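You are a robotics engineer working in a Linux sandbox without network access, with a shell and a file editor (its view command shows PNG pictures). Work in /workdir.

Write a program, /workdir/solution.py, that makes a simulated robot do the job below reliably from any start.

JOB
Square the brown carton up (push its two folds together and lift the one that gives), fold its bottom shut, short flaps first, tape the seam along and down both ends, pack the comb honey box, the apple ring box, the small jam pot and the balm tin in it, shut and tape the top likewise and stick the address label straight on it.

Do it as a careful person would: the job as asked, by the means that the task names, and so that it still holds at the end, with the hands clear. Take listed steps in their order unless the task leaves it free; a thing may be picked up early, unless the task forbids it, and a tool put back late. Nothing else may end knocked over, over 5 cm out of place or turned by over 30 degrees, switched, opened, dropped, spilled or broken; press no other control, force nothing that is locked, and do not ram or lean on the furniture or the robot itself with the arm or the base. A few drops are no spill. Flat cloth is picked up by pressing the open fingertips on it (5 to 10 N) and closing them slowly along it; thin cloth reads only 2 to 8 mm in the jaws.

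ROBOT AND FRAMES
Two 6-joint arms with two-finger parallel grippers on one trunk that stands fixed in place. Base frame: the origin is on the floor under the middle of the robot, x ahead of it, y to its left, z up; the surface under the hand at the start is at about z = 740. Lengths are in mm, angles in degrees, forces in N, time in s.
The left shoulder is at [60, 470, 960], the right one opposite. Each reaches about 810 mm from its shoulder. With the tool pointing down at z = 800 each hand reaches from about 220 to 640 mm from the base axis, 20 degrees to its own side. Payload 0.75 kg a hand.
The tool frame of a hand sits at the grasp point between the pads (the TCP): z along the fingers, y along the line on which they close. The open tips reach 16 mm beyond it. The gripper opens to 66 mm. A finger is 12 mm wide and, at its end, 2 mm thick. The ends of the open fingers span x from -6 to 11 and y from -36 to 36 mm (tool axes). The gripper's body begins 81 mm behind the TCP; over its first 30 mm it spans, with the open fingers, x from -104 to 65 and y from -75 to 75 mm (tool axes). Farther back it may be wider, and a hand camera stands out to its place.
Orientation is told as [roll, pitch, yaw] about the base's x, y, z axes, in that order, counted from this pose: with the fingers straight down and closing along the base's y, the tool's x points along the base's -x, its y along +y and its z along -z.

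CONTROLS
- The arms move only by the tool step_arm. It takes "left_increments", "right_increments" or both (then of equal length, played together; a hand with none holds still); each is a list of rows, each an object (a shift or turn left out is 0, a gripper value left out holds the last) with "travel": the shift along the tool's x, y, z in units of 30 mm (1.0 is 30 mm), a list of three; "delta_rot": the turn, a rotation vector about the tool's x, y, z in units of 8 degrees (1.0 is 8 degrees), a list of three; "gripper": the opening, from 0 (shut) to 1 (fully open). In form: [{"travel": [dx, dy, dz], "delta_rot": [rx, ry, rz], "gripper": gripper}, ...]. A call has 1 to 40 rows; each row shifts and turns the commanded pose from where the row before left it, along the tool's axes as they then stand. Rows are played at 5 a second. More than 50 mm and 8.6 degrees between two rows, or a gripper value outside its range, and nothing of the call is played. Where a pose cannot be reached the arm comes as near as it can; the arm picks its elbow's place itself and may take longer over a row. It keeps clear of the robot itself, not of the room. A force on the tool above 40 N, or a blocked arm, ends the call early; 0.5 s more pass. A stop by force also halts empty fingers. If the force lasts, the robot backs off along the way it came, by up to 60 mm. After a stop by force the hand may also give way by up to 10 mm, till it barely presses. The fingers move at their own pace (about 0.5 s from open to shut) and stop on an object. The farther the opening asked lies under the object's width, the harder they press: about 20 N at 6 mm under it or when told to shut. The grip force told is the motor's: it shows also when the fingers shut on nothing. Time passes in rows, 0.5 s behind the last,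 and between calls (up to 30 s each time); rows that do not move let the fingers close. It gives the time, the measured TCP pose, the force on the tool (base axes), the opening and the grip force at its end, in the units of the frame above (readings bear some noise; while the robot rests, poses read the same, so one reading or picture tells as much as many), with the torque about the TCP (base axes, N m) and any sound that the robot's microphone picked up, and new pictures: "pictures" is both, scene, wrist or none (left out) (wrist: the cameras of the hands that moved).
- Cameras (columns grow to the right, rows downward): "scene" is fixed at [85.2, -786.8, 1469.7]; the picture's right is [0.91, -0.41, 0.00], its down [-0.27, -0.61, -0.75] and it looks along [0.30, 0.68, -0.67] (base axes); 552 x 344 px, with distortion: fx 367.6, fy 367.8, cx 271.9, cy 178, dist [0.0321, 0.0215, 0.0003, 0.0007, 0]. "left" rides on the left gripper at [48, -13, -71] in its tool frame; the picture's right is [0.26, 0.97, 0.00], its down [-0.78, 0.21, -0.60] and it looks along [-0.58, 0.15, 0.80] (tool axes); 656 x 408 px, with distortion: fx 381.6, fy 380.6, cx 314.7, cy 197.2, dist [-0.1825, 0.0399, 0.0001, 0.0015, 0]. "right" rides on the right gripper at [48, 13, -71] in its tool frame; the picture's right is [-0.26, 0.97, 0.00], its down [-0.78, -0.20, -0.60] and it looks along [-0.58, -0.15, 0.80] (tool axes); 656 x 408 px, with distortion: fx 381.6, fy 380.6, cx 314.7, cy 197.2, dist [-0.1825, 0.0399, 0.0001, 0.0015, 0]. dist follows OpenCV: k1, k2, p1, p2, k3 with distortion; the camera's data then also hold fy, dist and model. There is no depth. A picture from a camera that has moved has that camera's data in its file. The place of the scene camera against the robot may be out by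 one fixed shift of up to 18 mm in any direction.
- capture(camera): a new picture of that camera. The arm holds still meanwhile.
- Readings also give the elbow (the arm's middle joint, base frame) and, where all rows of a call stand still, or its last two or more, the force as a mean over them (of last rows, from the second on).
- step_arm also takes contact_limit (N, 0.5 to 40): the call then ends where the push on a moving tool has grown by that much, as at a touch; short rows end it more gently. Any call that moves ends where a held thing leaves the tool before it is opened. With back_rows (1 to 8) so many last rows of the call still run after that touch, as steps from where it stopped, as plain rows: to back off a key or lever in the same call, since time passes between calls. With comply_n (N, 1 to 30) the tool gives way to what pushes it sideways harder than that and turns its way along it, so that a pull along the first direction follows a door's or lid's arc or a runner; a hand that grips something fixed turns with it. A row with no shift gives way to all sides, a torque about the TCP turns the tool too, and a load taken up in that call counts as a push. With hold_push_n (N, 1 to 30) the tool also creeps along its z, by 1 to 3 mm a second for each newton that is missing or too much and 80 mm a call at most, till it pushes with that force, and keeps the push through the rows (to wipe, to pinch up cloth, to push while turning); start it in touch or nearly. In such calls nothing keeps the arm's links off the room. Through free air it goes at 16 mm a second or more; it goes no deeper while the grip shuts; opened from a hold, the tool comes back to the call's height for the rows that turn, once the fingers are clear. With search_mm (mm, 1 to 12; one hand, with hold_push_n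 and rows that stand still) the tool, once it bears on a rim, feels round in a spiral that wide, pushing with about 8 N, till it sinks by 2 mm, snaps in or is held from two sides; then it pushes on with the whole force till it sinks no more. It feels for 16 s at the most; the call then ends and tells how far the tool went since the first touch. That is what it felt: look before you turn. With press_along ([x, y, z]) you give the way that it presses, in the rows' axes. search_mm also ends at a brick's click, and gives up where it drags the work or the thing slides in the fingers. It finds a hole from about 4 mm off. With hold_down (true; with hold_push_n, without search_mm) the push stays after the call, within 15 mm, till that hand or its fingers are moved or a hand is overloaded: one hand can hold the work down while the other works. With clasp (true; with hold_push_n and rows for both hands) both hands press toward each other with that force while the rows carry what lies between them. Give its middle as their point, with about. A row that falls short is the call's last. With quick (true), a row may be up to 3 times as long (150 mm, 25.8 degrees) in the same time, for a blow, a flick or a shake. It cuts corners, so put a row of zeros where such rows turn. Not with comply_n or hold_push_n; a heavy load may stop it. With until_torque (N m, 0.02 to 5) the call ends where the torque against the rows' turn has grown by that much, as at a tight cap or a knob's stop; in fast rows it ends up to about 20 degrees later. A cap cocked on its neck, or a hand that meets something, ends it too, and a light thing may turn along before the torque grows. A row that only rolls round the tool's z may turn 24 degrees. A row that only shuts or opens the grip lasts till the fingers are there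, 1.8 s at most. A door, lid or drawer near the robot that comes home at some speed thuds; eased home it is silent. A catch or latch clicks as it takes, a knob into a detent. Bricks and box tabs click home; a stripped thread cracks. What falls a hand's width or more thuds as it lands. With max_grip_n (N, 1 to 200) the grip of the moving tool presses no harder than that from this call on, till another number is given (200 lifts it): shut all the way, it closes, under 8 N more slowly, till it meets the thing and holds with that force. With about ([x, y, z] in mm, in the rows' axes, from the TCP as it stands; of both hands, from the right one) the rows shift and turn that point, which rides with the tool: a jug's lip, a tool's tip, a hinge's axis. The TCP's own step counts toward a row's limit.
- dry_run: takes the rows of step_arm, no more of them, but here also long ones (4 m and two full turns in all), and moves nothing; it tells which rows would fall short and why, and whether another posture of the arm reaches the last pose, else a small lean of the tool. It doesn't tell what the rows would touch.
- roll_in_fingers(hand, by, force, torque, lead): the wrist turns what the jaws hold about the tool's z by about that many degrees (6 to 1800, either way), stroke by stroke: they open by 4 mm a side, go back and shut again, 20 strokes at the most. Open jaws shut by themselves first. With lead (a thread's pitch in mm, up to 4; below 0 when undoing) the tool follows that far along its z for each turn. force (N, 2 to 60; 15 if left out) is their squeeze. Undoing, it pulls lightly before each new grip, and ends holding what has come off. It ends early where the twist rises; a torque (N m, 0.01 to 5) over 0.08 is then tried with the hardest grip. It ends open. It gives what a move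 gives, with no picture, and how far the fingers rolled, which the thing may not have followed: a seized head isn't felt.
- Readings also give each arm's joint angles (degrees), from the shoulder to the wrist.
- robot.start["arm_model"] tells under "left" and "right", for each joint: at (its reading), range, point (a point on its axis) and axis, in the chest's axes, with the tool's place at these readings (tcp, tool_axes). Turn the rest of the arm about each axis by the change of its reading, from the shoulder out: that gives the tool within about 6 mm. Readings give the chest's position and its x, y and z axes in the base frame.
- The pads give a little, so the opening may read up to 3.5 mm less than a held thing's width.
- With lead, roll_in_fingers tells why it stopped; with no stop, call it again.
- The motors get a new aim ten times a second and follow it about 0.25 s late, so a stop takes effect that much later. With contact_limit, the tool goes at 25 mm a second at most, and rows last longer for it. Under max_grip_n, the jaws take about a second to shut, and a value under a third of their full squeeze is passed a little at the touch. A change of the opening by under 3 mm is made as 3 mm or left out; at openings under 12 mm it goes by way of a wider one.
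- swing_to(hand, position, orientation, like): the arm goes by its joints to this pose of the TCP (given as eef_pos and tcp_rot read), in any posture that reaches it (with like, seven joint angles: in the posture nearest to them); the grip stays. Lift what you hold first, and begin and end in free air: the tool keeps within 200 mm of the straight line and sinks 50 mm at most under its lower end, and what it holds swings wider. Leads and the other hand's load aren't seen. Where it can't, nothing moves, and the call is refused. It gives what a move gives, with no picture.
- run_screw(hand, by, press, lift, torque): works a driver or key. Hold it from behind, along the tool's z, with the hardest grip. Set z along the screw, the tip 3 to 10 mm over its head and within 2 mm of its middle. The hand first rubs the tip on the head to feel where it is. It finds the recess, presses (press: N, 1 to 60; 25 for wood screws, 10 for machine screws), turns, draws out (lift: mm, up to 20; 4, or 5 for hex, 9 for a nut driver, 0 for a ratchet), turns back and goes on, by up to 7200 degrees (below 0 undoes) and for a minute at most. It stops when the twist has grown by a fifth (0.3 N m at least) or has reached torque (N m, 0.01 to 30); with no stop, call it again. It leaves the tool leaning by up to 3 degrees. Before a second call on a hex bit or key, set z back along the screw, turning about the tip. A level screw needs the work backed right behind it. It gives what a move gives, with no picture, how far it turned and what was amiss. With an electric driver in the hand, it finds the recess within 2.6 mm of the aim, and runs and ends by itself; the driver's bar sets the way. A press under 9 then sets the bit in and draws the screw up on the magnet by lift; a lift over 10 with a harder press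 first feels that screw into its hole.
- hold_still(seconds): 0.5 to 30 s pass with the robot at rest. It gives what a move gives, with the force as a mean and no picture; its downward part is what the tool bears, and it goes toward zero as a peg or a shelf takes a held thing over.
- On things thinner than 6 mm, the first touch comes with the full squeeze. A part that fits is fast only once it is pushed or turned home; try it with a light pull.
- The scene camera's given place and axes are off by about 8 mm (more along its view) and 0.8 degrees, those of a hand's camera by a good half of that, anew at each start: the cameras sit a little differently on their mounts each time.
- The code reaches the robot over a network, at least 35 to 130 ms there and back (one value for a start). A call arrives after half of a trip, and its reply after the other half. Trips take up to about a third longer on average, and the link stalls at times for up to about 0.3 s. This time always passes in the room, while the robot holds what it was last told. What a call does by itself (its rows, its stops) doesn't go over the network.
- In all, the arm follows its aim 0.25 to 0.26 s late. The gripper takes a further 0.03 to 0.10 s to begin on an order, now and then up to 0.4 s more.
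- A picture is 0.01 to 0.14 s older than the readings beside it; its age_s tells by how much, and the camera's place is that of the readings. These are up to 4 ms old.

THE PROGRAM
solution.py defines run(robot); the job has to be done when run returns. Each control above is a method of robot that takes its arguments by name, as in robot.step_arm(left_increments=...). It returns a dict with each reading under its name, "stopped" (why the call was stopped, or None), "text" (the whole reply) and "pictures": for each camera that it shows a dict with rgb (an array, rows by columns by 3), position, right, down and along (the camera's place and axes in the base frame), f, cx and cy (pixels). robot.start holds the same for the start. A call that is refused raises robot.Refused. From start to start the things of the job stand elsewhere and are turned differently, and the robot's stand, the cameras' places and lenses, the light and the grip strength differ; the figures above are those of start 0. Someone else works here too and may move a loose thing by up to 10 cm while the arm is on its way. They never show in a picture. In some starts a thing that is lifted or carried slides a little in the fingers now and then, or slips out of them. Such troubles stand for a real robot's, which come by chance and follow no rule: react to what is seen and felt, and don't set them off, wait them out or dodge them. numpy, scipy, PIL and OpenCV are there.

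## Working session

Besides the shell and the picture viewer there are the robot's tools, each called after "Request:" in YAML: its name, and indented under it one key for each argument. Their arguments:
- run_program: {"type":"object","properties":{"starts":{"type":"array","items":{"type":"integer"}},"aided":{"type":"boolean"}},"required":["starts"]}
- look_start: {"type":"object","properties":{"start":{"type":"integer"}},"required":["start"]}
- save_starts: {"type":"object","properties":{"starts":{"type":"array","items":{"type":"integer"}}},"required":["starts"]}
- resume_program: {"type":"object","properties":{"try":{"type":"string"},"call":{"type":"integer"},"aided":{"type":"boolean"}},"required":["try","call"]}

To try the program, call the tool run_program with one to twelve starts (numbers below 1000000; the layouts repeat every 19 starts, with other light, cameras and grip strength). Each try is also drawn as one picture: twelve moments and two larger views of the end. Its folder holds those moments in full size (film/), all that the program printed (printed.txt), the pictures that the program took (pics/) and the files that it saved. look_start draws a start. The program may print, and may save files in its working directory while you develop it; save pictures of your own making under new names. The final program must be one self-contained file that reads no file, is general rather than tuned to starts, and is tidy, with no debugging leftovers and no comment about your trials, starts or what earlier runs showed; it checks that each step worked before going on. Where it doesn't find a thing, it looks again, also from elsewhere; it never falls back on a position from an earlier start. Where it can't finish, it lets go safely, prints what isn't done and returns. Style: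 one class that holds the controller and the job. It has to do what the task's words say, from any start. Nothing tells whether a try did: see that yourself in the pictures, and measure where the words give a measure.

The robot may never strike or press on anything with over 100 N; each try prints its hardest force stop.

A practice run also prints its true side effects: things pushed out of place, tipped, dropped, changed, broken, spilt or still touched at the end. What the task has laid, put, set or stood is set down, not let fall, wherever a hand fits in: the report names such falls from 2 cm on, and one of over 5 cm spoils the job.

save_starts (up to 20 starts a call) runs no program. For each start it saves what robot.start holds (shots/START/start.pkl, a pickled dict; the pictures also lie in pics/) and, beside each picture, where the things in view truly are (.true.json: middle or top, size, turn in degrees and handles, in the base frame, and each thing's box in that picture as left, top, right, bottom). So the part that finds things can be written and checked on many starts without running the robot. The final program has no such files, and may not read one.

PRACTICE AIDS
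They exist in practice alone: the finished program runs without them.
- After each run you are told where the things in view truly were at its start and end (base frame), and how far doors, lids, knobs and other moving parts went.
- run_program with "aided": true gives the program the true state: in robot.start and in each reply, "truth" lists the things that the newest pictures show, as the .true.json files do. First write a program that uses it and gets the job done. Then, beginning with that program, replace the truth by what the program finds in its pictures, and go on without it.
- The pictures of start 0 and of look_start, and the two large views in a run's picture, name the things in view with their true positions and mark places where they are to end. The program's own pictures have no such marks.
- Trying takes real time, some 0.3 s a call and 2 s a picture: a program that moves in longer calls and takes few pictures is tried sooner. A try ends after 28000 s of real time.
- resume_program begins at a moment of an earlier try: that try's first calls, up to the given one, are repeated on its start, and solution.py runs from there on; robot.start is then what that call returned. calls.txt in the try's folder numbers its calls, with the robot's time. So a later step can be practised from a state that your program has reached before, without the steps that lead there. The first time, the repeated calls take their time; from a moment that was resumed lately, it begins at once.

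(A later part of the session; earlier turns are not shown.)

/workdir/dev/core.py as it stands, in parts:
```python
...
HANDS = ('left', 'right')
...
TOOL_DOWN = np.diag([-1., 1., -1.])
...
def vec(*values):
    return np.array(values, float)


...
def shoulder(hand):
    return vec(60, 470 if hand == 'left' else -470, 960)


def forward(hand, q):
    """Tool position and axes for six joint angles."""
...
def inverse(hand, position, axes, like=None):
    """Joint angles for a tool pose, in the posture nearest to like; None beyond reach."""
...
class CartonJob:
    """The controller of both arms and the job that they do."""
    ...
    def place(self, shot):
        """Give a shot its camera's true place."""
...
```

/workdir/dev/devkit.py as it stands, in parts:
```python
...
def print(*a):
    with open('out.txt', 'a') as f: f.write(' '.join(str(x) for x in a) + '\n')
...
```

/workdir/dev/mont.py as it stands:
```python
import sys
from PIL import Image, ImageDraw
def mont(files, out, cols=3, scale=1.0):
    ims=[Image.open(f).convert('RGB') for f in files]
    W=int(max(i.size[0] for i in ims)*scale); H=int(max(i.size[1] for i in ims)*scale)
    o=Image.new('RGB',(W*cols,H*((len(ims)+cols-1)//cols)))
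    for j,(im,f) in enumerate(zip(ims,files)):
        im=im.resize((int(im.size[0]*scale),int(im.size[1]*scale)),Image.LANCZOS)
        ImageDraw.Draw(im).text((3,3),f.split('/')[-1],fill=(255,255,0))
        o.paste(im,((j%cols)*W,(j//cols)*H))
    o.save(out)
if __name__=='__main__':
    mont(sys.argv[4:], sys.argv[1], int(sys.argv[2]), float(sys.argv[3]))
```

Request:
run_program:
  starts: [0,1,2,3,4,5,6,7,8,9]
  aided: true

```text
start 0: the program ran to its end; ended at 47 s after 21 calls; force stops 0; side effects: none; picture: runs/009_start0/film.png
truly, at the start (base frame, mm): brown carton middle [358.0, -195.0, 742.0], turned -90.0 degrees; comb honey box middle [294.0, -3.0, 755.0], turned -97.0 degrees; brown carton inside top [313.0, -195.0, 828.0], turned -90.0 degrees; apple ring box middle [444.0, 189.0, 758.0], turned 153.0 degrees; small jam pot middle [253.0, 130.0, 759.0], turned -90.0 degrees; balm tin middle [337.0, 169.0, 753.0], turned -168.0 degrees; address label middle [503.0, 50.0, 815.0], turned -90.0 degrees; brown carton left wall middle [358.0, -160.0, 749.0], turned to 2.0 degrees (shut 90.0, open 0.0); brown carton left bottom flap middle [268.0, -160.0, 749.0], turned to 0.0 degrees (shut 90.0, open 0.0); brown carton front bottom flap middle [264.0, -195.0, 742.0], turned to 0.0 degrees (shut 90.0, open 0.0); brown carton left top flap middle [448.0, -160.0, 749.0], turned to 0.0 degrees (shut 90.0, open 0.0); brown carton front top flap middle [452.0, -195.0, 742.0], turned to 0.0 degrees (shut 90.0, open 0.0); brown carton back wall middle [358.0, -365.0, 752.0], turned to 178.0 degrees (shut 90.0, open 0.0); brown carton back bottom flap middle [264.0, -365.0, 752.0], turned to 0.0 degrees (shut 90.0, open 0.0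); brown carton back top flap middle [452.0, -365.0, 752.0], turned to 0.0 degrees (shut 90.0, open 0.0); brown carton right wall middle [358.0, -400.0, 745.0], turned to 2.0 degrees (shut 90.0, open 0.0)
truly, at the end (base frame, mm): brown carton middle [358.0, -195.0, 742.0], turned -90.0 degrees; comb honey box middle [294.0, -3.0, 755.0], turned -97.0 degrees; brown carton inside top [313.0, -195.0, 828.0], turned -90.0 degrees; small jam pot middle [253.0, 130.0, 759.0], turned -90.0 degrees; balm tin middle [337.0, 169.0, 753.0], turned -168.0 degrees; address label middle [503.0, 50.0, 815.0], turned -90.0 degrees; red tape gun middle [392.0, -626.0, 769.0], turned 10.0 degrees; brown carton right wall middle [358.0, -400.0, 745.0], turned to 2.0 degrees (shut 90.0, open 0.0); brown carton right top flap middle [448.0, -400.0, 745.0], turned to -0.0 degrees (shut 90.0, open 0.0); brown carton back wall middle [358.0, -365.0, 752.0], turned to 178.0 degrees (shut 90.0, open 0.0); brown carton right bottom flap middle [268.0, -400.0, 745.0], turned to -0.0 degrees (shut 90.0, open 0.0); brown carton back top flap middle [452.0, -365.0, 752.0], turned to 0.0 degrees (shut 90.0, open 0.0); label feeder middle [529.0, 50.0, 777.0], turned -90.0 degrees; brown carton back bottom flap middle [264.0, -365.0, 752.0], turned to 0.0 degrees (shut 90.0, open 0.0); brown carton left bottom flap middle [268.0, -160.0, 749.0], turned to 0.0 degrees (shut 90.0, open 0.0); brown carton left wall middle [358.0, -160.0, 749.0], turned to 2.0 degrees (shut 90.0, open 0.0)
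truly, parts that move: brown carton left wall turns from 90 (shut) to 0 (open) degrees: 2 at the start, 2 to 2 on the way, 2 at the end; brown carton left bottom flap turns from 90 (shut) to 0 (open) degrees: 0 at the start, 0 to 0 on the way, 0 at the end; brown carton front bottom flap turns from 90 (shut) to 0 (open) degrees: 0 at the start, 0 to 0 on the way, 0 at the end; brown carton left top flap turns from 90 (shut) to 0 (open) degrees: 0 at the start, 0 to 0 on the way, 0 at the end; brown carton front top flap turns from 90 (shut) to 0 (open) degrees: 0 at the start, 0 to 0 on the way, 0 at the end; brown carton back wall turns from 90 (shut) to 0 (open) degrees: 178 at the start, 178 to 178 on the way, 178 at the end; brown carton back bottom flap turns from 90 (shut) to 0 (open) degrees: 0 at the start, 0 to 0 on the way, 0 at the end; brown carton back top flap turns from 90 (shut) to 0 (open) degrees: 0 at the start, 0 to 0 on the way, 0 at the end

start 1: the program ran to its end; ended at 48 s after 23 calls; force stops 0; side effects: none; picture: runs/009_start1/film.png
truly, at the start (base frame, mm): brown carton middle [384.0, -203.0, 742.0], turned -56.0 degrees; comb honey box middle [293.0, 64.0, 755.0], turned -79.0 degrees; brown carton inside top [347.0, -228.0, 828.0], turned -56.0 degrees; apple ring box middle [407.0, 52.0, 758.0], turned -104.0 degrees; small jam pot middle [423.0, 242.0, 759.0], turned 70.0 degrees; balm tin middle [315.0, 192.0, 753.0], turned 165.0 degrees; address label middle [541.0, 137.0, 815.0], turned -61.0 degrees; label feeder middle [564.0, 150.0, 777.0], turned -61.0 degrees; brown carton back wall middle [479.0, -344.0, 752.0], turned to 178.0 degrees (shut 90.0, open 0.0); brown carton back bottom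 flap middle [401.0, -397.0, 752.0], turned to 0.0 degrees (shut 90.0, open 0.0); brown carton back top flap middle [557.0, -291.0, 752.0], turned to 0.0 degrees (shut 90.0, open 0.0); brown carton left wall middle [364.0, -174.0, 749.0], turned to 2.0 degrees (shut 90.0, open 0.0); brown carton front bottom flap middle [306.0, -256.0, 742.0], turned to 0.0 degrees (shut 90.0, open 0.0); brown carton front top flap middle [461.0, -151.0, 742.0], turned to 0.0 degrees (shut 90.0, open 0.0); brown carton left bottom flap middle [289.0, -225.0, 749.0], turned to 0.0 degrees (shut 90.0, open 0.0); brown carton left top flap middle [438.0, -124.0, 749.0], turned to 0.0 degrees (shut 90.0, open 0.0)
truly, at the end (base frame, mm): brown carton middle [384.0, -203.0, 742.0], turned -56.0 degrees; comb honey box middle [293.0, 64.0, 755.0], turned -79.0 degrees; brown carton inside top [347.0, -228.0, 828.0], turned -56.0 degrees; apple ring box middle [407.0, 52.0, 758.0], turned -104.0 degrees; small jam pot middle [423.0, 242.0, 759.0], turned 70.0 degrees; balm tin middle [315.0, 192.0, 753.0], turned 165.0 degrees; address label middle [541.0, 137.0, 815.0], turned -61.0 degrees; brown carton back bottom flap middle [401.0, -397.0, 752.0], turned to 0.0 degrees (shut 90.0, open 0.0); red tape gun middle [485.0, -576.0, 769.0], turned 9.0 degrees; brown carton back wall middle [479.0, -344.0, 752.0], turned to 178.0 degrees (shut 90.0, open 0.0); label feeder middle [564.0, 150.0, 777.0], turned -61.0 degrees; brown carton front bottom flap middle [306.0, -256.0, 742.0], turned to 0.0 degrees (shut 90.0, open 0.0); brown carton right top flap middle [573.0, -322.0, 745.0], turned to -0.0 degrees (shut 90.0, open 0.0); brown carton back top flap middle [557.0, -291.0, 752.0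], turned to 0.0 degrees (shut 90.0, open 0.0); brown carton left bottom flap middle [289.0, -225.0, 749.0], turned to 0.0 degrees (shut 90.0, open 0.0); brown carton left wall middle [364.0, -174.0, 749.0], turned to 2.0 degrees (shut 90.0, open 0.0)
truly, parts that move: brown carton back wall turns from 90 (shut) to 0 (open) degrees: 178 at the start, 178 to 178 on the way, 178 at the end; brown carton back bottom flap turns from 90 (shut) to 0 (open) degrees: 0 at the start, 0 to 0 on the way, 0 at the end; brown carton back top flap turns from 90 (shut) to 0 (open) degrees: 0 at the start, 0 to 0 on the way, 0 at the end; brown carton left wall turns from 90 (shut) to 0 (open) degrees: 2 at the start, 2 to 2 on the way, 2 at the end; brown carton front bottom flap turns from 90 (shut) to 0 (open) degrees: 0 at the start, 0 to 0 on the way, 0 at the end; brown carton front top flap turns from 90 (shut) to 0 (open) degrees: 0 at the start, 0 to 0 on the way, 0 at the end; brown carton left bottom flap turns from 90 (shut) to 0 (open) degrees: 0 at the start, 0 to 0 on the way, 0 at the end; brown carton left top flap turns from 90 (shut) to 0 (open) degrees: 0 at the start, 0 to 0 on the way, 0 at the end

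start 2: the program ran to its end; ended at 43 s after 18 calls; force stops 0; side effects: none; picture: runs/009_start2/film.png
truly, at the start (base frame, mm): brown carton middle [347.0, -190.0, 742.0], turned -105.0 degrees; comb honey box middle [372.0, 44.0, 755.0], turned -25.0 degrees; brown carton inside top [304.0, -179.0, 828.0], turned -105.0 degrees; apple ring box middle [443.0, 258.0, 758.0], turned 139.0 degrees; small jam pot middle [284.0, 171.0, 759.0], turned -126.0 degrees; balm tin middle [526.0, -35.0, 753.0], turned -96.0 degrees; address label middle [503.0, 100.0, 815.0], turned -90.0 degrees; brown carton left wall middle [356.0, -157.0, 749.0], turned to 2.0 degrees (shut 90.0, open 0.0); brown carton front top flap middle [438.0, -214.0, 742.0], turned to 0.0 degrees (shut 90.0, open 0.0); brown carton left top flap middle [443.0, -179.0, 749.0], turned to 0.0 degrees (shut 90.0, open 0.0); brown carton back wall middle [304.0, -355.0, 752.0], turned to 178.0 degrees (shut 90.0, open 0.0); brown carton front bottom flap middle [256.0, -167.0, 742.0], turned to 0.0 degrees (shut 90.0, open 0.0); brown carton left bottom flap middle [269.0, -134.0, 749.0], turned to 0.0 degrees (shut 90.0, open 0.0); label feeder middle [529.0, 100.0, 777.0], turned -90.0 degrees; brown carton back top flap middle [395.0, -379.0, 752.0], turned to 0.0 degrees (shut 90.0, open 0.0); brown carton back bottom flap middle [214.0, -331.0, 752.0], turned to 0.0 degrees (shut 90.0, open 0.0)
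truly, at the end (base frame, mm): brown carton middle [347.0, -190.0, 742.0], turned -105.0 degrees; comb honey box middle [372.0, 44.0, 755.0], turned -25.0 degrees; brown carton inside top [304.0, -179.0, 828.0], turned -105.0 degrees; apple ring box middle [443.0, 258.0, 758.0], turned 139.0 degrees; small jam pot middle [284.0, 171.0, 759.0], turned -126.0 degrees; balm tin middle [526.0, -35.0, 753.0], turned -96.0 degrees; address label middle [503.0, 100.0, 815.0], turned -90.0 degrees; red tape gun middle [372.0, -594.0, 769.0], turned 0.0 degrees; brown carton right top flap middle [383.0, -412.0, 745.0], turned to -0.0 degrees (shut 90.0, open 0.0); brown carton right wall middle [296.0, -389.0, 745.0], turned to 2.0 degrees (shut 90.0, open 0.0); brown carton back top flap middle [395.0, -379.0, 752.0], turned to 0.0 degrees (shut 90.0, open 0.0); brown carton back wall middle [304.0, -355.0, 752.0], turned to 178.0 degrees (shut 90.0, open 0.0); label feeder middle [529.0, 100.0, 777.0], turned -90.0 degrees; brown carton right bottom flap middle [209.0, -366.0, 745.0], turned to -0.0 degrees (shut 90.0, open 0.0); brown carton back bottom flap middle [214.0, -331.0, 752.0], turned to 0.0 degrees (shut 90.0, open 0.0); brown carton left bottom flap middle [269.0, -134.0, 749.0], turned to 0.0 degrees (shut 90.0, open 0.0)
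truly, parts that move: brown carton left wall turns from 90 (shut) to 0 (open) degrees: 2 at the start, 2 to 2 on the way, 2 at the end; brown carton front top flap turns from 90 (shut) to 0 (open) degrees: 0 at the start, 0 to 0 on the way, 0 at the end; brown carton left top flap turns from 90 (shut) to 0 (open) degrees: 0 at the start, 0 to 0 on the way, 0 at the end; brown carton back wall turns from 90 (shut) to 0 (open) degrees: 178 at the start, 178 to 178 on the way, 178 at the end; brown carton front bottom flap turns from 90 (shut) to 0 (open) degrees: 0 at the start, 0 to 0 on the way, 0 at the end; brown carton left bottom flap turns from 90 (shut) to 0 (open) degrees: 0 at the start, 0 to 0 on the way, 0 at the end; brown carton back top flap turns from 90 (shut) to 0 (open) degrees: 0 at the start, 0 to 0 on the way, 0 at the end; brown carton back bottom flap turns from 90 (shut) to 0 (open) degrees: 0 at the start, 0 to 0 on the way, 0 at the end

start 3: the program ran to its end; ended at 47 s after 22 calls; force stops 0; side effects: none; picture: runs/009_start3/film.png
truly, at the start (base frame, mm): brown carton middle [294.0, -265.0, 742.0], turned -94.0 degrees; comb honey box middle [256.0, -34.0, 755.0], turned -109.0 degrees; brown carton inside top [250.0, -262.0, 828.0], turned -94.0 degrees; apple ring box middle [384.0, 16.0, 758.0], turned -4.0 degrees; small jam pot middle [450.0, 108.0, 759.0], turned -10.0 degrees; balm tin middle [256.0, 122.0, 753.0], turned -121.0 degrees; address label middle [530.0, 12.0, 815.0], turned -90.0 degrees; brown carton back top flap middle [376.0, -441.0, 752.0], turned to 0.0 degrees (shut 90.0, open 0.0); brown carton left wall middle [297.0, -230.0, 749.0], turned to 2.0 degrees (shut 90.0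, open 0.0); brown carton left bottom flap middle [207.0, -223.0, 749.0], turned to 0.0 degrees (shut 90.0, open 0.0); brown carton back wall middle [282.0, -434.0, 752.0], turned to 178.0 degrees (shut 90.0, open 0.0); brown carton front top flap middle [388.0, -272.0, 742.0], turned to 0.0 degrees (shut 90.0, open 0.0); brown carton left top flap middle [386.0, -236.0, 749.0], turned to 0.0 degrees (shut 90.0, open 0.0); label feeder middle [556.0, 12.0, 777.0], turned -90.0 degrees; brown carton back bottom flap middle [188.0, -428.0, 752.0], turned to 0.0 degrees (shut 90.0, open 0.0); leaflet middle [686.0, -302.0, 873.0], turned -96.0 degrees
truly, at the end (base frame, mm): brown carton middle [294.0, -265.0, 742.0], turned -94.0 degrees; comb honey box middle [256.0, -34.0, 755.0], turned -109.0 degrees; brown carton inside top [250.0, -262.0, 828.0], turned -94.0 degrees; apple ring box middle [384.0, 16.0, 758.0], turned -4.0 degrees; small jam pot middle [450.0, 108.0, 759.0], turned -10.0 degrees; balm tin middle [256.0, 122.0, 753.0], turned -121.0 degrees; address label middle [530.0, 12.0, 815.0], turned -90.0 degrees; red tape gun middle [402.0, -678.0, 769.0], turned 12.0 degrees; brown carton back top flap middle [376.0, -441.0, 752.0], turned to 0.0 degrees (shut 90.0, open 0.0); brown carton back wall middle [282.0, -434.0, 752.0], turned to 178.0 degrees (shut 90.0, open 0.0); brown carton back bottom flap middle [188.0, -428.0, 752.0], turned to 0.0 degrees (shut 90.0, open 0.0); label feeder middle [556.0, 12.0, 777.0], turned -90.0 degrees
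truly, parts that move: brown carton back top flap turns from 90 (shut) to 0 (open) degrees: 0 at the start, 0 to 0 on the way, 0 at the end; brown carton left wall turns from 90 (shut) to 0 (open) degrees: 2 at the start, 2 to 2 on the way, 2 at the end; brown carton left bottom flap turns from 90 (shut) to 0 (open) degrees: 0 at the start, 0 to 0 on the way, 0 at the end; brown carton back wall turns from 90 (shut) to 0 (open) degrees: 178 at the start, 178 to 178 on the way, 178 at the end; brown carton front top flap turns from 90 (shut) to 0 (open) degrees: 0 at the start, 0 to 0 on the way, 0 at the end; brown carton left top flap turns from 90 (shut) to 0 (open) degrees: 0 at the start, 0 to 0 on the way, 0 at the end; brown carton back bottom flap turns from 90 (shut) to 0 (open) degrees: 0 at the start, 0 to 0 on the way, 0 at the end; brown carton front bottom flap turns from 90 (shut) to 0 (open) degrees: 0 at the start, 0 to 0 on the way, 0 at the end

start 4: the program ran to its end; ended at 47 s after 21 calls; force stops 0; side effects: none; picture: runs/009_start4/film.png
truly, at the start (base frame, mm): brown carton middle [353.0, -30.0, 742.0], turned -80.0 degrees; comb honey box middle [284.0, 190.0, 755.0], turned -106.0 degrees; brown carton inside top [309.0, -38.0, 828.0], turned -80.0 degrees; apple ring box middle [388.0, 170.0, 758.0], turned -43.0 degrees; small jam pot middle [535.0, 312.0, 759.0], turned 150.0 degrees; balm tin middle [410.0, 352.0, 753.0], turned -178.0 degrees; address label middle [568.0, 189.0, 815.0], turned -88.0 degrees; brown carton left wall middle [347.0, 4.0, 749.0], turned to 2.0 degrees (shut 90.0, open 0.0); brown carton left bottom flap middle [259.0, -12.0, 749.0], turned to 0.0 degrees (shut 90.0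, open 0.0); brown carton front bottom flap middle [261.0, -47.0, 742.0], turned to 0.0 degrees (shut 90.0, open 0.0); brown carton left top flap middle [436.0, 20.0, 749.0], turned to 0.0 degrees (shut 90.0, open 0.0); brown carton front top flap middle [446.0, -14.0, 742.0], turned to 0.0 degrees (shut 90.0, open 0.0); label feeder middle [594.0, 190.0, 777.0], turned -88.0 degrees; brown carton back wall middle [383.0, -198.0, 752.0], turned to 178.0 degrees (shut 90.0, open 0.0); brown carton back bottom flap middle [291.0, -214.0, 752.0], turned to 0.0 degrees (shut 90.0, open 0.0); brown carton back top flap middle [476.0, -181.0, 752.0], turned to 0.0 degrees (shut 90.0, open 0.0)
truly, at the end (base frame, mm): brown carton middle [353.0, -30.0, 742.0], turned -80.0 degrees; comb honey box middle [284.0, 190.0, 755.0], turned -106.0 degrees; brown carton inside top [309.0, -38.0, 828.0], turned -80.0 degrees; apple ring box middle [388.0, 170.0, 758.0], turned -43.0 degrees; small jam pot middle [535.0, 312.0, 759.0], turned 150.0 degrees; balm tin middle [410.0, 352.0, 753.0], turned -178.0 degrees; address label middle [568.0, 189.0, 815.0], turned -88.0 degrees; red tape gun middle [418.0, -436.0, 769.0], turned 15.0 degrees; brown carton left wall middle [347.0, 4.0, 749.0], turned to 2.0 degrees (shut 90.0, open 0.0); brown carton left top flap middle [436.0, 20.0, 749.0], turned to 0.0 degrees (shut 90.0, open 0.0); brown carton left bottom flap middle [259.0, -12.0, 749.0], turned to 0.0 degrees (shut 90.0, open 0.0); label feeder middle [594.0, 190.0, 777.0], turned -88.0 degrees; brown carton front top flap middle [446.0, -14.0, 742.0], turned to 0.0 degrees (shut 90.0, open 0.0); brown carton front bottom flap middle [261.0, -47.0, 742.0], turned to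 0.0 degrees (shut 90.0, open 0.0); brown carton right bottom flap middle [301.0, -248.0, 745.0], turned to -0.0 degrees (shut 90.0, open 0.0)
truly, parts that move: brown carton left wall turns from 90 (shut) to 0 (open) degrees: 2 at the start, 2 to 2 on the way, 2 at the end; brown carton left bottom flap turns from 90 (shut) to 0 (open) degrees: 0 at the start, 0 to 0 on the way, 0 at the end; brown carton front bottom flap turns from 90 (shut) to 0 (open) degrees: 0 at the start, 0 to 0 on the way, 0 at the end; brown carton left top flap turns from 90 (shut) to 0 (open) degrees: 0 at the start, 0 to 0 on the way, 0 at the end; brown carton front top flap turns from 90 (shut) to 0 (open) degrees: 0 at the start, 0 to 0 on the way, 0 at the end; brown carton back wall turns from 90 (shut) to 0 (open) degrees: 178 at the start, 178 to 178 on the way, 178 at the end; brown carton back bottom flap turns from 90 (shut) to 0 (open) degrees: 0 at the start, 0 to 0 on the way, 0 at the end; brown carton back top flap turns from 90 (shut) to 0 (open) degrees: 0 at the start, 0 to 0 on the way, 0 at the end

start 5: the program ran to its end; ended at 46 s after 21 calls; force stops 0; side effects: none; picture: runs/009_start5/film.png
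truly, at the start (base frame, mm): brown carton middle [358.0, -145.0, 742.0], turned -90.0 degrees; comb honey box middle [253.0, 70.0, 755.0], turned -87.0 degrees; brown carton inside top [313.0, -145.0, 828.0], turned -90.0 degrees; apple ring box middle [380.0, 79.0, 758.0], turned 174.0 degrees; small jam pot middle [292.0, 238.0, 759.0], turned 8.0 degrees; balm tin middle [435.0, 207.0, 753.0], turned -171.0 degrees; address label middle [503.0, 100.0, 815.0], turned -90.0 degrees; label feeder middle [529.0, 100.0, 777.0], turned -90.0 degrees; brown carton left wall middle [358.0, -110.0, 749.0], turned to 2.0 degrees (shut 90.0, open 0.0); brown carton left bottom flap middle [268.0, -110.0, 749.0], turned to 0.0 degrees (shut 90.0, open 0.0); brown carton front bottom flap middle [264.0, -145.0, 742.0], turned to 0.0 degrees (shut 90.0, open 0.0); brown carton left top flap middle [448.0, -110.0, 749.0], turned to 0.0 degrees (shut 90.0, open 0.0); brown carton back wall middle [358.0, -315.0, 752.0], turned to 178.0 degrees (shut 90.0, open 0.0); brown carton back bottom flap middle [264.0, -315.0, 752.0], turned to 0.0 degrees (shut 90.0, open 0.0); brown carton front top flap middle [452.0, -145.0, 742.0], turned to 0.0 degrees (shut 90.0, open 0.0); brown carton back top flap middle [452.0, -315.0, 752.0], turned to 0.0 degrees (shut 90.0, open 0.0)
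truly, at the end (base frame, mm): brown carton middle [358.0, -145.0, 742.0], turned -90.0 degrees; comb honey box middle [253.0, 70.0, 755.0], turned -87.0 degrees; brown carton inside top [313.0, -145.0, 828.0], turned -90.0 degrees; apple ring box middle [380.0, 79.0, 758.0], turned 174.0 degrees; small jam pot middle [292.0, 238.0, 759.0], turned 8.0 degrees; balm tin middle [435.0, 207.0, 753.0], turned -171.0 degrees; address label middle [503.0, 100.0, 815.0], turned -90.0 degrees; red tape gun middle [392.0, -576.0, 769.0], turned 10.0 degrees; label feeder middle [529.0, 100.0, 777.0], turned -90.0 degrees; brown carton right wall middle [358.0, -350.0, 745.0], turned to 2.0 degrees (shut 90.0, open 0.0); brown carton back wall middle [358.0, -315.0, 752.0], turned to 178.0 degrees (shut 90.0, open 0.0); brown carton right bottom flap middle [268.0, -350.0, 745.0], turned to -0.0 degrees (shut 90.0, open 0.0); brown carton back top flap middle [452.0, -315.0, 752.0], turned to 0.0 degrees (shut 90.0, open 0.0); brown carton back bottom flap middle [264.0, -315.0, 752.0], turned to 0.0 degrees (shut 90.0, open 0.0); brown carton left wall middle [358.0, -110.0, 749.0], turned to 2.0 degrees (shut 90.0, open 0.0); brown carton left bottom flap middle [268.0, -110.0, 749.0], turned to 0.0 degrees (shut 90.0, open 0.0)
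truly, parts that move: brown carton left wall turns from 90 (shut) to 0 (open) degrees: 2 at the start, 2 to 2 on the way, 2 at the end; brown carton left bottom flap turns from 90 (shut) to 0 (open) degrees: 0 at the start, 0 to 0 on the way, 0 at the end; brown carton front bottom flap turns from 90 (shut) to 0 (open) degrees: 0 at the start, 0 to 0 on the way, 0 at the end; brown carton left top flap turns from 90 (shut) to 0 (open) degrees: 0 at the start, 0 to 0 on the way, 0 at the end; brown carton back wall turns from 90 (shut) to 0 (open) degrees: 178 at the start, 178 to 178 on the way, 178 at the end; brown carton back bottom flap turns from 90 (shut) to 0 (open) degrees: 0 at the start, 0 to 0 on the way, 0 at the end; brown carton front top flap turns from 90 (shut) to 0 (open) degrees: 0 at the start, 0 to 0 on the way, 0 at the end; brown carton back top flap turns from 90 (shut) to 0 (open) degrees: 0 at the start, 0 to 0 on the way, 0 at the end

start 6: the program ran to its end; ended at 45 s after 20 calls; force stops 0; side effects: none; picture: runs/009_start6/film.png
truly, at the start (base frame, mm): brown carton middle [360.0, -194.0, 742.0], turned -96.0 degrees; comb honey box middle [378.0, 58.0, 755.0], turned -106.0 degrees; brown carton inside top [315.0, -189.0, 828.0], turned -96.0 degrees; apple ring box middle [258.0, 269.0, 758.0], turned 93.0 degrees; small jam pot middle [231.0, -19.0, 759.0], turned -93.0 degrees; balm tin middle [225.0, 62.0, 753.0], turned 27.0 degrees; address label middle [506.0, 46.0, 815.0], turned -61.0 degrees; label feeder middle [529.0, 58.0, 777.0], turned -61.0 degrees; brown carton left bottom flap middle [274.0, -149.0, 749.0], turned to 0.0 degrees (shut 90.0, open 0.0); brown carton left wall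 middle [364.0, -159.0, 749.0], turned to 2.0 degrees (shut 90.0, open 0.0); brown carton back top flap middle [435.0, -373.0, 752.0], turned to 0.0 degrees (shut 90.0, open 0.0); brown carton back wall middle [342.0, -363.0, 752.0], turned to 178.0 degrees (shut 90.0, open 0.0); brown carton front top flap middle [453.0, -204.0, 742.0], turned to 0.0 degrees (shut 90.0, open 0.0); brown carton left top flap middle [453.0, -169.0, 749.0], turned to 0.0 degrees (shut 90.0, open 0.0); brown carton front bottom flap middle [266.0, -184.0, 742.0], turned to 0.0 degrees (shut 90.0, open 0.0); brown carton back bottom flap middle [248.0, -353.0, 752.0], turned to 0.0 degrees (shut 90.0, open 0.0)
truly, at the end (base frame, mm): brown carton middle [360.0, -194.0, 742.0], turned -96.0 degrees; comb honey box middle [378.0, 58.0, 755.0], turned -106.0 degrees; brown carton inside top [315.0, -189.0, 828.0], turned -96.0 degrees; apple ring box middle [258.0, 269.0, 758.0], turned 93.0 degrees; small jam pot middle [231.0, -19.0, 759.0], turned -93.0 degrees; balm tin middle [225.0, 62.0, 753.0], turned 27.0 degrees; address label middle [506.0, 46.0, 815.0], turned -61.0 degrees; red tape gun middle [415.0, -664.0, 769.0], turned 1.0 degrees; brown carton right wall middle [338.0, -398.0, 745.0], turned to 2.0 degrees (shut 90.0, open 0.0); brown carton right top flap middle [427.0, -407.0, 745.0], turned to -0.0 degrees (shut 90.0, open 0.0); brown carton back wall middle [342.0, -363.0, 752.0], turned to 178.0 degrees (shut 90.0, open 0.0); brown carton back top flap middle [435.0, -373.0, 752.0], turned to 0.0 degrees (shut 90.0, open 0.0); brown carton right bottom flap middle [249.0, -388.0, 745.0], turned to -0.0 degrees (shut 90.0, open 0.0); label feeder middle [529.0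, 58.0, 777.0], turned -61.0 degrees; brown carton back bottom flap middle [248.0, -353.0, 752.0], turned to 0.0 degrees (shut 90.0, open 0.0); brown carton left bottom flap middle [274.0, -149.0, 749.0], turned to 0.0 degrees (shut 90.0, open 0.0)
truly, parts that move: brown carton left bottom flap turns from 90 (shut) to 0 (open) degrees: 0 at the start, 0 to 0 on the way, 0 at the end; brown carton left wall turns from 90 (shut) to 0 (open) degrees: 2 at the start, 2 to 2 on the way, 2 at the end; brown carton back top flap turns from 90 (shut) to 0 (open) degrees: 0 at the start, 0 to 0 on the way, 0 at the end; brown carton back wall turns from 90 (shut) to 0 (open) degrees: 178 at the start, 178 to 178 on the way, 178 at the end; brown carton front top flap turns from 90 (shut) to 0 (open) degrees: 0 at the start, 0 to 0 on the way, 0 at the end; brown carton left top flap turns from 90 (shut) to 0 (open) degrees: 0 at the start, 0 to 0 on the way, 0 at the end; brown carton front bottom flap turns from 90 (shut) to 0 (open) degrees: 0 at the start, 0 to 0 on the way, 0 at the end; brown carton back bottom flap turns from 90 (shut) to 0 (open) degrees: 0 at the start, 0 to 0 on the way, 0 at the end

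start 7: the program ran to its end; ended at 48 s after 22 calls; force stops 0; side effects: none; picture: runs/009_start7/film.png
truly, at the start (base frame, mm): brown carton middle [470.0, -139.0, 742.0], turned -98.0 degrees; comb honey box middle [339.0, 100.0, 755.0], turned -120.0 degrees; brown carton inside top [425.0, -133.0, 828.0], turned -98.0 degrees; apple ring box middle [471.0, 123.0, 758.0], turned 76.0 degrees; small jam pot middle [416.0, 277.0, 759.0], turned 4.0 degrees; balm tin middle [597.0, 286.0, 753.0], turned -86.0 degrees; address label middle [659.0, 148.0, 815.0], turned -121.0 degrees; brown carton front bottom flap middle [377.0, -127.0, 742.0], turned to 0.0 degrees (shut 90.0, open 0.0); brown carton left bottom flap middle [385.0, -92.0, 749.0], turned to 0.0 degrees (shut 90.0, open 0.0); brown carton back bottom flap middle [354.0, -295.0, 752.0], turned to 0.0 degrees (shut 90.0, open 0.0); brown carton left wall middle [474.0, -104.0, 749.0], turned to 2.0 degrees (shut 90.0, open 0.0); brown carton back wall middle [447.0, -308.0, 752.0], turned to 178.0 degrees (shut 90.0, open 0.0); brown carton left top flap middle [563.0, -116.0, 749.0], turned to 0.0 degrees (shut 90.0, open 0.0); brown carton front top flap middle [563.0, -152.0, 742.0], turned to 0.0 degrees (shut 90.0, open 0.0); brown carton back top flap middle [540.0, -320.0, 752.0], turned to 0.0 degrees (shut 90.0, open 0.0); label feeder middle [681.0, 134.0, 777.0], turned -121.0 degrees
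truly, at the end (base frame, mm): brown carton middle [470.0, -139.0, 742.0], turned -98.0 degrees; comb honey box middle [339.0, 100.0, 755.0], turned -120.0 degrees; brown carton inside top [425.0, -133.0, 828.0], turned -98.0 degrees; apple ring box middle [471.0, 123.0, 758.0], turned 76.0 degrees; small jam pot middle [416.0, 277.0, 759.0], turned 4.0 degrees; balm tin middle [597.0, 286.0, 753.0], turned -86.0 degrees; address label middle [659.0, 148.0, 815.0], turned -121.0 degrees; red tape gun middle [529.0, -510.0, 769.0], turned 0.0 degrees; brown carton right bottom flap middle [353.0, -330.0, 745.0], turned to -0.0 degrees (shut 90.0, open 0.0); brown carton right wall middle [442.0, -343.0, 745.0], turned to 2.0 degrees (shut 90.0, open 0.0); brown carton back bottom flap middle [354.0, -295.0, 752.0], turned to 0.0 degrees (shut 90.0, open 0.0); brown carton back wall middle [447.0, -308.0, 752.0], turned to 178.0 degrees (shut 90.0, open 0.0); brown carton right top flap middle [531.0, -354.0, 745.0], turned to -0.0 degrees (shut 90.0, open 0.0); brown carton back top flap middle [540.0, -320.0, 752.0], turned to 0.0 degrees (shut 90.0, open 0.0); brown carton left bottom flap middle [385.0, -92.0, 749.0], turned to 0.0 degrees (shut 90.0, open 0.0)
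truly, parts that move: brown carton front bottom flap turns from 90 (shut) to 0 (open) degrees: 0 at the start, 0 to 0 on the way, 0 at the end; brown carton left bottom flap turns from 90 (shut) to 0 (open) degrees: 0 at the start, 0 to 0 on the way, 0 at the end; brown carton back bottom flap turns from 90 (shut) to 0 (open) degrees: 0 at the start, 0 to 0 on the way, 0 at the end; brown carton left wall turns from 90 (shut) to 0 (open) degrees: 2 at the start, 2 to 2 on the way, 2 at the end; brown carton back wall turns from 90 (shut) to 0 (open) degrees: 178 at the start, 178 to 178 on the way, 178 at the end; brown carton left top flap turns from 90 (shut) to 0 (open) degrees: 0 at the start, 0 to 0 on the way, 0 at the end; brown carton front top flap turns from 90 (shut) to 0 (open) degrees: 0 at the start, 0 to 0 on the way, 0 at the end; brown carton back top flap turns from 90 (shut) to 0 (open) degrees: 0 at the start, 0 to 0 on the way, 0 at the end

start 8: the program ran to its end; ended at 46 s after 21 calls; force stops 0; side effects: none; picture: runs/009_start8/film.png
truly, at the start (base frame, mm): brown carton middle [375.0, -170.0, 742.0], turned -70.0 degrees; comb honey box middle [359.0, 90.0, 755.0], turned -89.0 degrees; brown carton inside top [333.0, -185.0, 828.0], turned -70.0 degrees; apple ring box middle [442.0, 56.0, 758.0], turned -71.0 degrees; small jam pot middle [336.0, 205.0, 759.0], turned 107.0 degrees; balm tin middle [434.0, 209.0, 753.0], turned 89.0 degrees; address label middle [570.0, 88.0, 815.0], turned -68.0 degrees; brown carton left bottom flap middle [278.0, -167.0, 749.0], turned to 0.0 degrees (shut 90.0, open 0.0); brown carton left wall middle [363.0, -137.0, 749.0], turned to 2.0 degrees (shut 90.0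, open 0.0); brown carton front bottom flap middle [287.0, -201.0, 742.0], turned to 0.0 degrees (shut 90.0, open 0.0); brown carton left top flap middle [448.0, -106.0, 749.0], turned to 0.0 degrees (shut 90.0, open 0.0); brown carton front top flap middle [463.0, -138.0, 742.0], turned to 0.0 degrees (shut 90.0, open 0.0); label feeder middle [594.0, 98.0, 777.0], turned -68.0 degrees; brown carton back bottom flap middle [343.0, -361.0, 752.0], turned to 0.0 degrees (shut 90.0, open 0.0); brown carton back wall middle [432.0, -330.0, 752.0], turned to 178.0 degrees (shut 90.0, open 0.0); brown carton back top flap middle [520.0, -298.0, 752.0], turned to 0.0 degrees (shut 90.0, open 0.0)
truly, at the end (base frame, mm): brown carton middle [375.0, -170.0, 742.0], turned -70.0 degrees; comb honey box middle [359.0, 90.0, 755.0], turned -89.0 degrees; brown carton inside top [333.0, -185.0, 828.0], turned -70.0 degrees; apple ring box middle [442.0, 56.0, 758.0], turned -71.0 degrees; small jam pot middle [336.0, 205.0, 759.0], turned 107.0 degrees; balm tin middle [434.0, 209.0, 753.0], turned 89.0 degrees; address label middle [570.0, 88.0, 815.0], turned -68.0 degrees; brown carton back bottom flap middle [343.0, -361.0, 752.0], turned to 0.0 degrees (shut 90.0, open 0.0); red tape gun middle [511.0, -505.0, 769.0], turned 5.0 degrees; brown carton back wall middle [432.0, -330.0, 752.0], turned to 178.0 degrees (shut 90.0, open 0.0); brown carton right top flap middle [528.0, -333.0, 745.0], turned to -0.0 degrees (shut 90.0, open 0.0); brown carton back top flap middle [520.0, -298.0, 752.0], turned to 0.0 degrees (shut 90.0, open 0.0); label feeder middle [594.0, 98.0, 777.0], turned -68.0 degrees; brown carton front bottom flap middle [287.0, -201.0, 742.0], turned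 to 0.0 degrees (shut 90.0, open 0.0); brown carton left bottom flap middle [278.0, -167.0, 749.0], turned to 0.0 degrees (shut 90.0, open 0.0); brown carton left wall middle [363.0, -137.0, 749.0], turned to 2.0 degrees (shut 90.0, open 0.0)
truly, parts that move: brown carton left bottom flap turns from 90 (shut) to 0 (open) degrees: 0 at the start, 0 to 0 on the way, 0 at the end; brown carton left wall turns from 90 (shut) to 0 (open) degrees: 2 at the start, 2 to 2 on the way, 2 at the end; brown carton front bottom flap turns from 90 (shut) to 0 (open) degrees: 0 at the start, 0 to 0 on the way, 0 at the end; brown carton left top flap turns from 90 (shut) to 0 (open) degrees: 0 at the start, 0 to 0 on the way, 0 at the end; brown carton front top flap turns from 90 (shut) to 0 (open) degrees: 0 at the start, 0 to 0 on the way, 0 at the end; brown carton back bottom flap turns from 90 (shut) to 0 (open) degrees: 0 at the start, 0 to 0 on the way, 0 at the end; brown carton back wall turns from 90 (shut) to 0 (open) degrees: 178 at the start, 178 to 178 on the way, 178 at the end; brown carton back top flap turns from 90 (shut) to 0 (open) degrees: 0 at the start, 0 to 0 on the way, 0 at the end

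start 9: the program ran to its end; ended at 44 s after 19 calls; force stops 0; side effects: none; picture: runs/009_start9/film.png
truly, at the start (base frame, mm): brown carton middle [358.0, -145.0, 742.0], turned -90.0 degrees; comb honey box middle [360.0, 163.0, 755.0], turned 179.0 degrees; brown carton inside top [313.0, -145.0, 828.0], turned -90.0 degrees; apple ring box middle [274.0, 66.0, 758.0], turned -8.0 degrees; small jam pot middle [397.0, 267.0, 759.0], turned 163.0 degrees; balm tin middle [474.0, 223.0, 753.0], turned 88.0 degrees; address label middle [503.0, 100.0, 815.0], turned -90.0 degrees; label feeder middle [529.0, 100.0, 777.0], turned -90.0 degrees; brown carton left bottom flap middle [268.0, -110.0, 749.0], turned to 0.0 degrees (shut 90.0, open 0.0); brown carton left wall middle [358.0, -110.0, 749.0], turned to 2.0 degrees (shut 90.0, open 0.0); brown carton front bottom flap middle [264.0, -145.0, 742.0], turned to 0.0 degrees (shut 90.0, open 0.0); brown carton back wall middle [358.0, -315.0, 752.0], turned to 178.0 degrees (shut 90.0, open 0.0); brown carton back bottom flap middle [264.0, -315.0, 752.0], turned to 0.0 degrees (shut 90.0, open 0.0); brown carton left top flap middle [448.0, -110.0, 749.0], turned to 0.0 degrees (shut 90.0, open 0.0); brown carton front top flap middle [452.0, -145.0, 742.0], turned to 0.0 degrees (shut 90.0, open 0.0); brown carton right bottom flap middle [268.0, -350.0, 745.0], turned to -0.0 degrees (shut 90.0, open 0.0)
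truly, at the end (base frame, mm): brown carton middle [358.0, -145.0, 742.0], turned -90.0 degrees; comb honey box middle [360.0, 163.0, 755.0], turned 179.0 degrees; brown carton inside top [313.0, -145.0, 828.0], turned -90.0 degrees; apple ring box middle [274.0, 66.0, 758.0], turned -8.0 degrees; small jam pot middle [397.0, 267.0, 759.0], turned 163.0 degrees; balm tin middle [474.0, 223.0, 753.0], turned 88.0 degrees; address label middle [503.0, 100.0, 815.0], turned -90.0 degrees; red tape gun middle [392.0, -576.0, 769.0], turned 10.0 degrees; label feeder middle [529.0, 100.0, 777.0], turned -90.0 degrees; brown carton right wall middle [358.0, -350.0, 745.0], turned to 2.0 degrees (shut 90.0, open 0.0); brown carton right top flap middle [448.0, -350.0, 745.0], turned to -0.0 degrees (shut 90.0, open 0.0); brown carton back wall middle [358.0, -315.0, 752.0], turned to 178.0 degrees (shut 90.0, open 0.0); brown carton back top flap middle [452.0, -315.0, 752.0], turned to 0.0 degrees (shut 90.0, open 0.0); brown carton right bottom flap middle [268.0, -350.0, 745.0], turned to -0.0 degrees (shut 90.0, open 0.0); brown carton left wall middle [358.0, -110.0, 749.0], turned to 2.0 degrees (shut 90.0, open 0.0); brown carton back bottom flap middle [264.0, -315.0, 752.0], turned to 0.0 degrees (shut 90.0, open 0.0)
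truly, parts that move: brown carton left bottom flap turns from 90 (shut) to 0 (open) degrees: 0 at the start, 0 to 0 on the way, 0 at the end; brown carton left wall turns from 90 (shut) to 0 (open) degrees: 2 at the start, 2 to 2 on the way, 2 at the end; brown carton front bottom flap turns from 90 (shut) to 0 (open) degrees: 0 at the start, 0 to 0 on the way, 0 at the end; brown carton back wall turns from 90 (shut) to 0 (open) degrees: 178 at the start, 178 to 178 on the way, 178 at the end; brown carton back bottom flap turns from 90 (shut) to 0 (open) degrees: 0 at the start, 0 to 0 on the way, 0 at the end; brown carton left top flap turns from 90 (shut) to 0 (open) degrees: 0 at the start, 0 to 0 on the way, 0 at the end; brown carton front top flap turns from 90 (shut) to 0 (open) degrees: 0 at the start, 0 to 0 on the way, 0 at the end; brown carton right bottom flap turns from 90 (shut) to 0 (open) degrees: -0 at the start, -0 to -0 on the way, -0 at the end
```

```bash
cd /workdir/dev; cat ../runs/009_start5/out.txt; cat > lib.py <<'E'
from core import *
import pickle, glob, sys, time
np.set_printoptions(precision=1, suppress=True, linewidth=220)
def rundir(r): return sorted(glob.glob(f'/workdir/runs/{r}'))[-1]
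def load(r): return pickle.load(open(rundir(r) + '/log.pkl', 'rb'))
def RPY(*a): return Rotation.from_euler('xyz', a, degrees=True).as_matrix() @ TOOL_DOWN
def offline(r, mark=None, calibrated=True):
    D = load(r); s = CartonJob.__new__(CartonJob); s.mount = D['mount']
    if mark: s.__dict__.update(pickle.loads(D['marks'][mark]))
    s.offset = D['offset'] if calibrated else {h: np.zeros(6) for h in HANDS}
    s.mount_error = D['mount_error'] if calibrated else {h: np.zeros(6) for h in HANDS + ('scene',)}
    return s, [s.place(SimpleNamespace(**x)) for x in D['shots']], D
def save(im, f='m'): cv2.imwrite(f'/workdir/v/{f}.png', np.clip(im, 0, 255).astype(np.uint8)[..., ::-1] if im.ndim == 3 else np.clip(im, 0, 255).astype(np.uint8))
def tile(ims, cols, scale=1.):
    ims = [cv2.resize(i, None, fx=scale, fy=scale, interpolation=cv2.INTER_AREA if scale < 1 else cv2.INTER_CUBIC) for i in ims]
    H = max(i.shape[0] for i in ims); W = max(i.shape[1] for i in ims); o = np.zeros((H * -(-len(ims) // cols), W * cols, 3), np.uint8)
    for j, i in enumerate(ims): o[j // cols * H:j // cols * H + i.shape[0], j % cols * W:j % cols * W + i.shape[1]] = i if i.ndim == 3 else i[..., None]
    return o
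def rq(rep, h):
    r = vec(*rep[h + '_joint angles'])[[0, 1, 3, 4, 5, 6]]; return inverse(h, vec(*rep[h + '_eef_pos']), RPY(*rep[h + '_tcp_rot']), r)
E
cat > t6.py <<'E'
from lib import *
np.set_printoptions(precision=2)
ALL=[]
for k in range(10):
    L=load(f'009_start{k}')['log']
    for h in HANDS:
        X_=[]
        for e in L[3:12]:
            if 'aim' not in e: continue
            q=rq(e['rep'],h); qa=inverse(h,*e['aim'][h],q); p,R=forward(h,q); w=p-130*R[:,2]-shoulder(h)
            X_.append((q-qa,e['drift'][h],np.hypot(*w[:2]),q,q-e['goal'][h]))
        E,S,RE,Q,G=[np.array(x) for x in zip(*X_)]; ALL.append((E,S,RE,Q,G))
        c=np.array([np.linalg.lstsq(np.c_[np.ones(len(E)),-S[:,i]],E[:,i],rcond=None)[0] for i in range(6)])
        if k<5: print(k,h,'bias',c[:,0],'fr',c[:,1],'rms',np.sqrt((G**2).mean(0)))
E,S,RE,Q,G=[np.concatenate(x) for x in zip(*ALL)]
fa=np.cos(np.radians(Q[:,1]+Q[:,2]-90))
for i in range(6):
    r=(RE-450)/100
    M=np.c_[np.ones(len(E)),-S[:,i],r,-S[:,i]*r]; c=np.linalg.lstsq(M,E[:,i],rcond=None)[0]; print(i,c,(E[:,i]-M@c).std().round(2),np.sqrt((G[:,i]**2).mean()).round(2))
E
python3 t6.py; python3 mont.py ../v/m.png 4 0.6 ../runs/009_start3/c0{03,04,05,06,07,08,09,10}_{left,right}.jpg
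```

```text
#3 3s L[367 177 1089] e[1 0 -8] F[-7 4 -5] g66 R[351 -296 1093] e[0 -1 -6] F[-6 -2 -6] g66
#4 6s L[297 191 1008] e[-1 2 -5] F[8 -6 1] g66 R[361 -528 1046] e[-1 6 0] F[11 1 3] g66
#5 10s L[465 85 955] e[-1 1 -12] F[-12 4 2] g66 R[320 -529 966] e[-1 -1 -3] F[1 -1 3] g66
#6 13s L[288 119 1046] e[-1 0 -6] F[8 -4 1] g66 R[448 -272 923] e[-1 -2 -9] F[-10 -4 0] g66
#7 18s L[264 -61 966] e[-1 4 -12] F[-3 9 0] g66 R[274 -281 997] e[-2 -1 -4] F[8 6 1] g66
#8 24s L[296 14 969] e[-1 3 -10] F[-3 9 -1] g66 R[415 -401 939] e[-3 -1 -6] F[-9 1 -1] g66
#9 28s L[419 57 974] e[-3 2 -12] F[7 -9 -1] g66 R[397 -283 940] e[-2 -2 -5] F[9 4 1] g66
#10 32s L[476 101 911] e[-3 2 -11] F[-10 5 0] g66 R[267 -521 925] e[-2 2 1] F[7 -6 -3] g66
== mark seen at call 10
#11 37s L[299 190 1007] e[0 1 -6] F[7 -7 0] g66 R[360 -533 1042] e[-1 1 -4] F[-10 1 -5] g66
#12 38s L[321 215 1006] e[-2 1 -8] F[-8 5 -4] g66 R[383 -509 1042] e[-3 -1 -5] F[-10 0 -5] g66
#13 38s L[324 214 1013] e[1 0 -2] F[-4 2 -6] g66 R[387 -508 1045] e[1 1 -3] F[-4 0 -6] g66
#14 40s L[324 214 1014] e[1 0 0] F[-2 2 -6] g66 R[387 -509 1045] e[1 0 -2] F[5 1 -2] g66
#15 40s R[387 -509 1046] e[1 0 -1] F[-1 0 -6] g66
#16 41s L[319 203 1013] e[1 0 2] F[-4 4 0] g66 R[383 -520 1048] e[2 -1 3] F[11 0 3] g66
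#17 42s L[319 202 1010] e[1 -1 -1] F[-3 3 0] g66 R[381 -519 1044] e[0 0 0] F[7 0 4] g66
#18 43s L[319 201 1010] e[1 -2 -1] F[8 -5 2] g66
#19 44s L[318 203 1011] e[0 0 -1] F[7 -7 2] g66
#20 45s L[316 201 1008] e[-2 1 0] F[4 0 3] g66 R[380 -523 1040] e[0 1 -1] F[7 1 4] g66
#21 46s L[316 200 1008] e[-1 0 0] F[0 2 0] g66
0 left bias [ 0.08  1.05  0.56 -0.15 -0.1   0.03] fr [0.17 0.86 0.41 0.36 0.24 0.28] rms [0.14 0.59 0.8  0.33 0.36 0.31]
0 right bias [-0.02  0.92  0.27 -0.12  0.06  0.01] fr [0.22 0.74 0.47 0.22 0.4  0.23] rms [0.11 0.46 0.52 0.22 0.29 0.17]
1 left bias [-0.05  1.05  0.54  0.09 -0.13 -0.25] fr [0.14 0.78 0.29 0.5  0.31 0.41] rms [0.14 0.54 0.8  0.59 0.42 0.62]
1 right bias [ 0.06  0.76  0.43 -0.09 -0.08  0.05] fr [0.13 0.72 0.49 0.2  0.09 0.22] rms [0.15 0.35 0.66 0.2  0.36 0.25]
2 left bias [ 0.04  1.05  0.58 -0.17 -0.09  0.05] fr [0.18 0.88 0.49 0.41 0.31 0.28] rms [0.11 0.53 0.83 0.48 0.31 0.47]
2 right bias [ 0.07  0.78  0.49 -0.08 -0.23  0.13] fr [0.18 0.88 0.55 0.15 0.19 0.32] rms [0.14 0.36 0.71 0.15 0.46 0.22]
3 left bias [-0.02  1.11  0.57 -0.07 -0.07 -0.13] fr [0.18 1.11 0.54 0.27 0.33 0.28] rms [0.09 0.65 0.81 0.37 0.31 0.42]
3 right bias [-0.04  0.92  0.31 -0.09 -0.01 -0.06] fr [0.1  0.82 0.46 0.21 0.21 0.14] rms [0.12 0.46 0.53 0.12 0.26 0.17]
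4 left bias [-0.03  1.08  0.62 -0.18 -0.05 -0.04] fr [0.15 0.96 0.4  0.17 0.28 0.15] rms [0.17 0.54 0.86 0.22 0.35 0.31]
4 right bias [-0.02  0.81  0.64 -0.08 -0.25 -0.09] fr [0.16 0.92 0.59 0.19 0.2  0.33] rms [0.07 0.33 0.8  0.14 0.49 0.2 ]
0 [0.01 0.17 0.   0.01] 0.14 0.14
1 [1.18 1.05 0.28 0.19] 0.19 0.51
2 [ 0.55  0.38  0.1  -0.04] 0.26 0.74
3 [-0.13  0.31 -0.01  0.09] 0.25 0.32
4 [-0.11  0.27 -0.02  0.04] 0.22 0.38
5 [0.   0.27 0.02 0.05] 0.33 0.33
```

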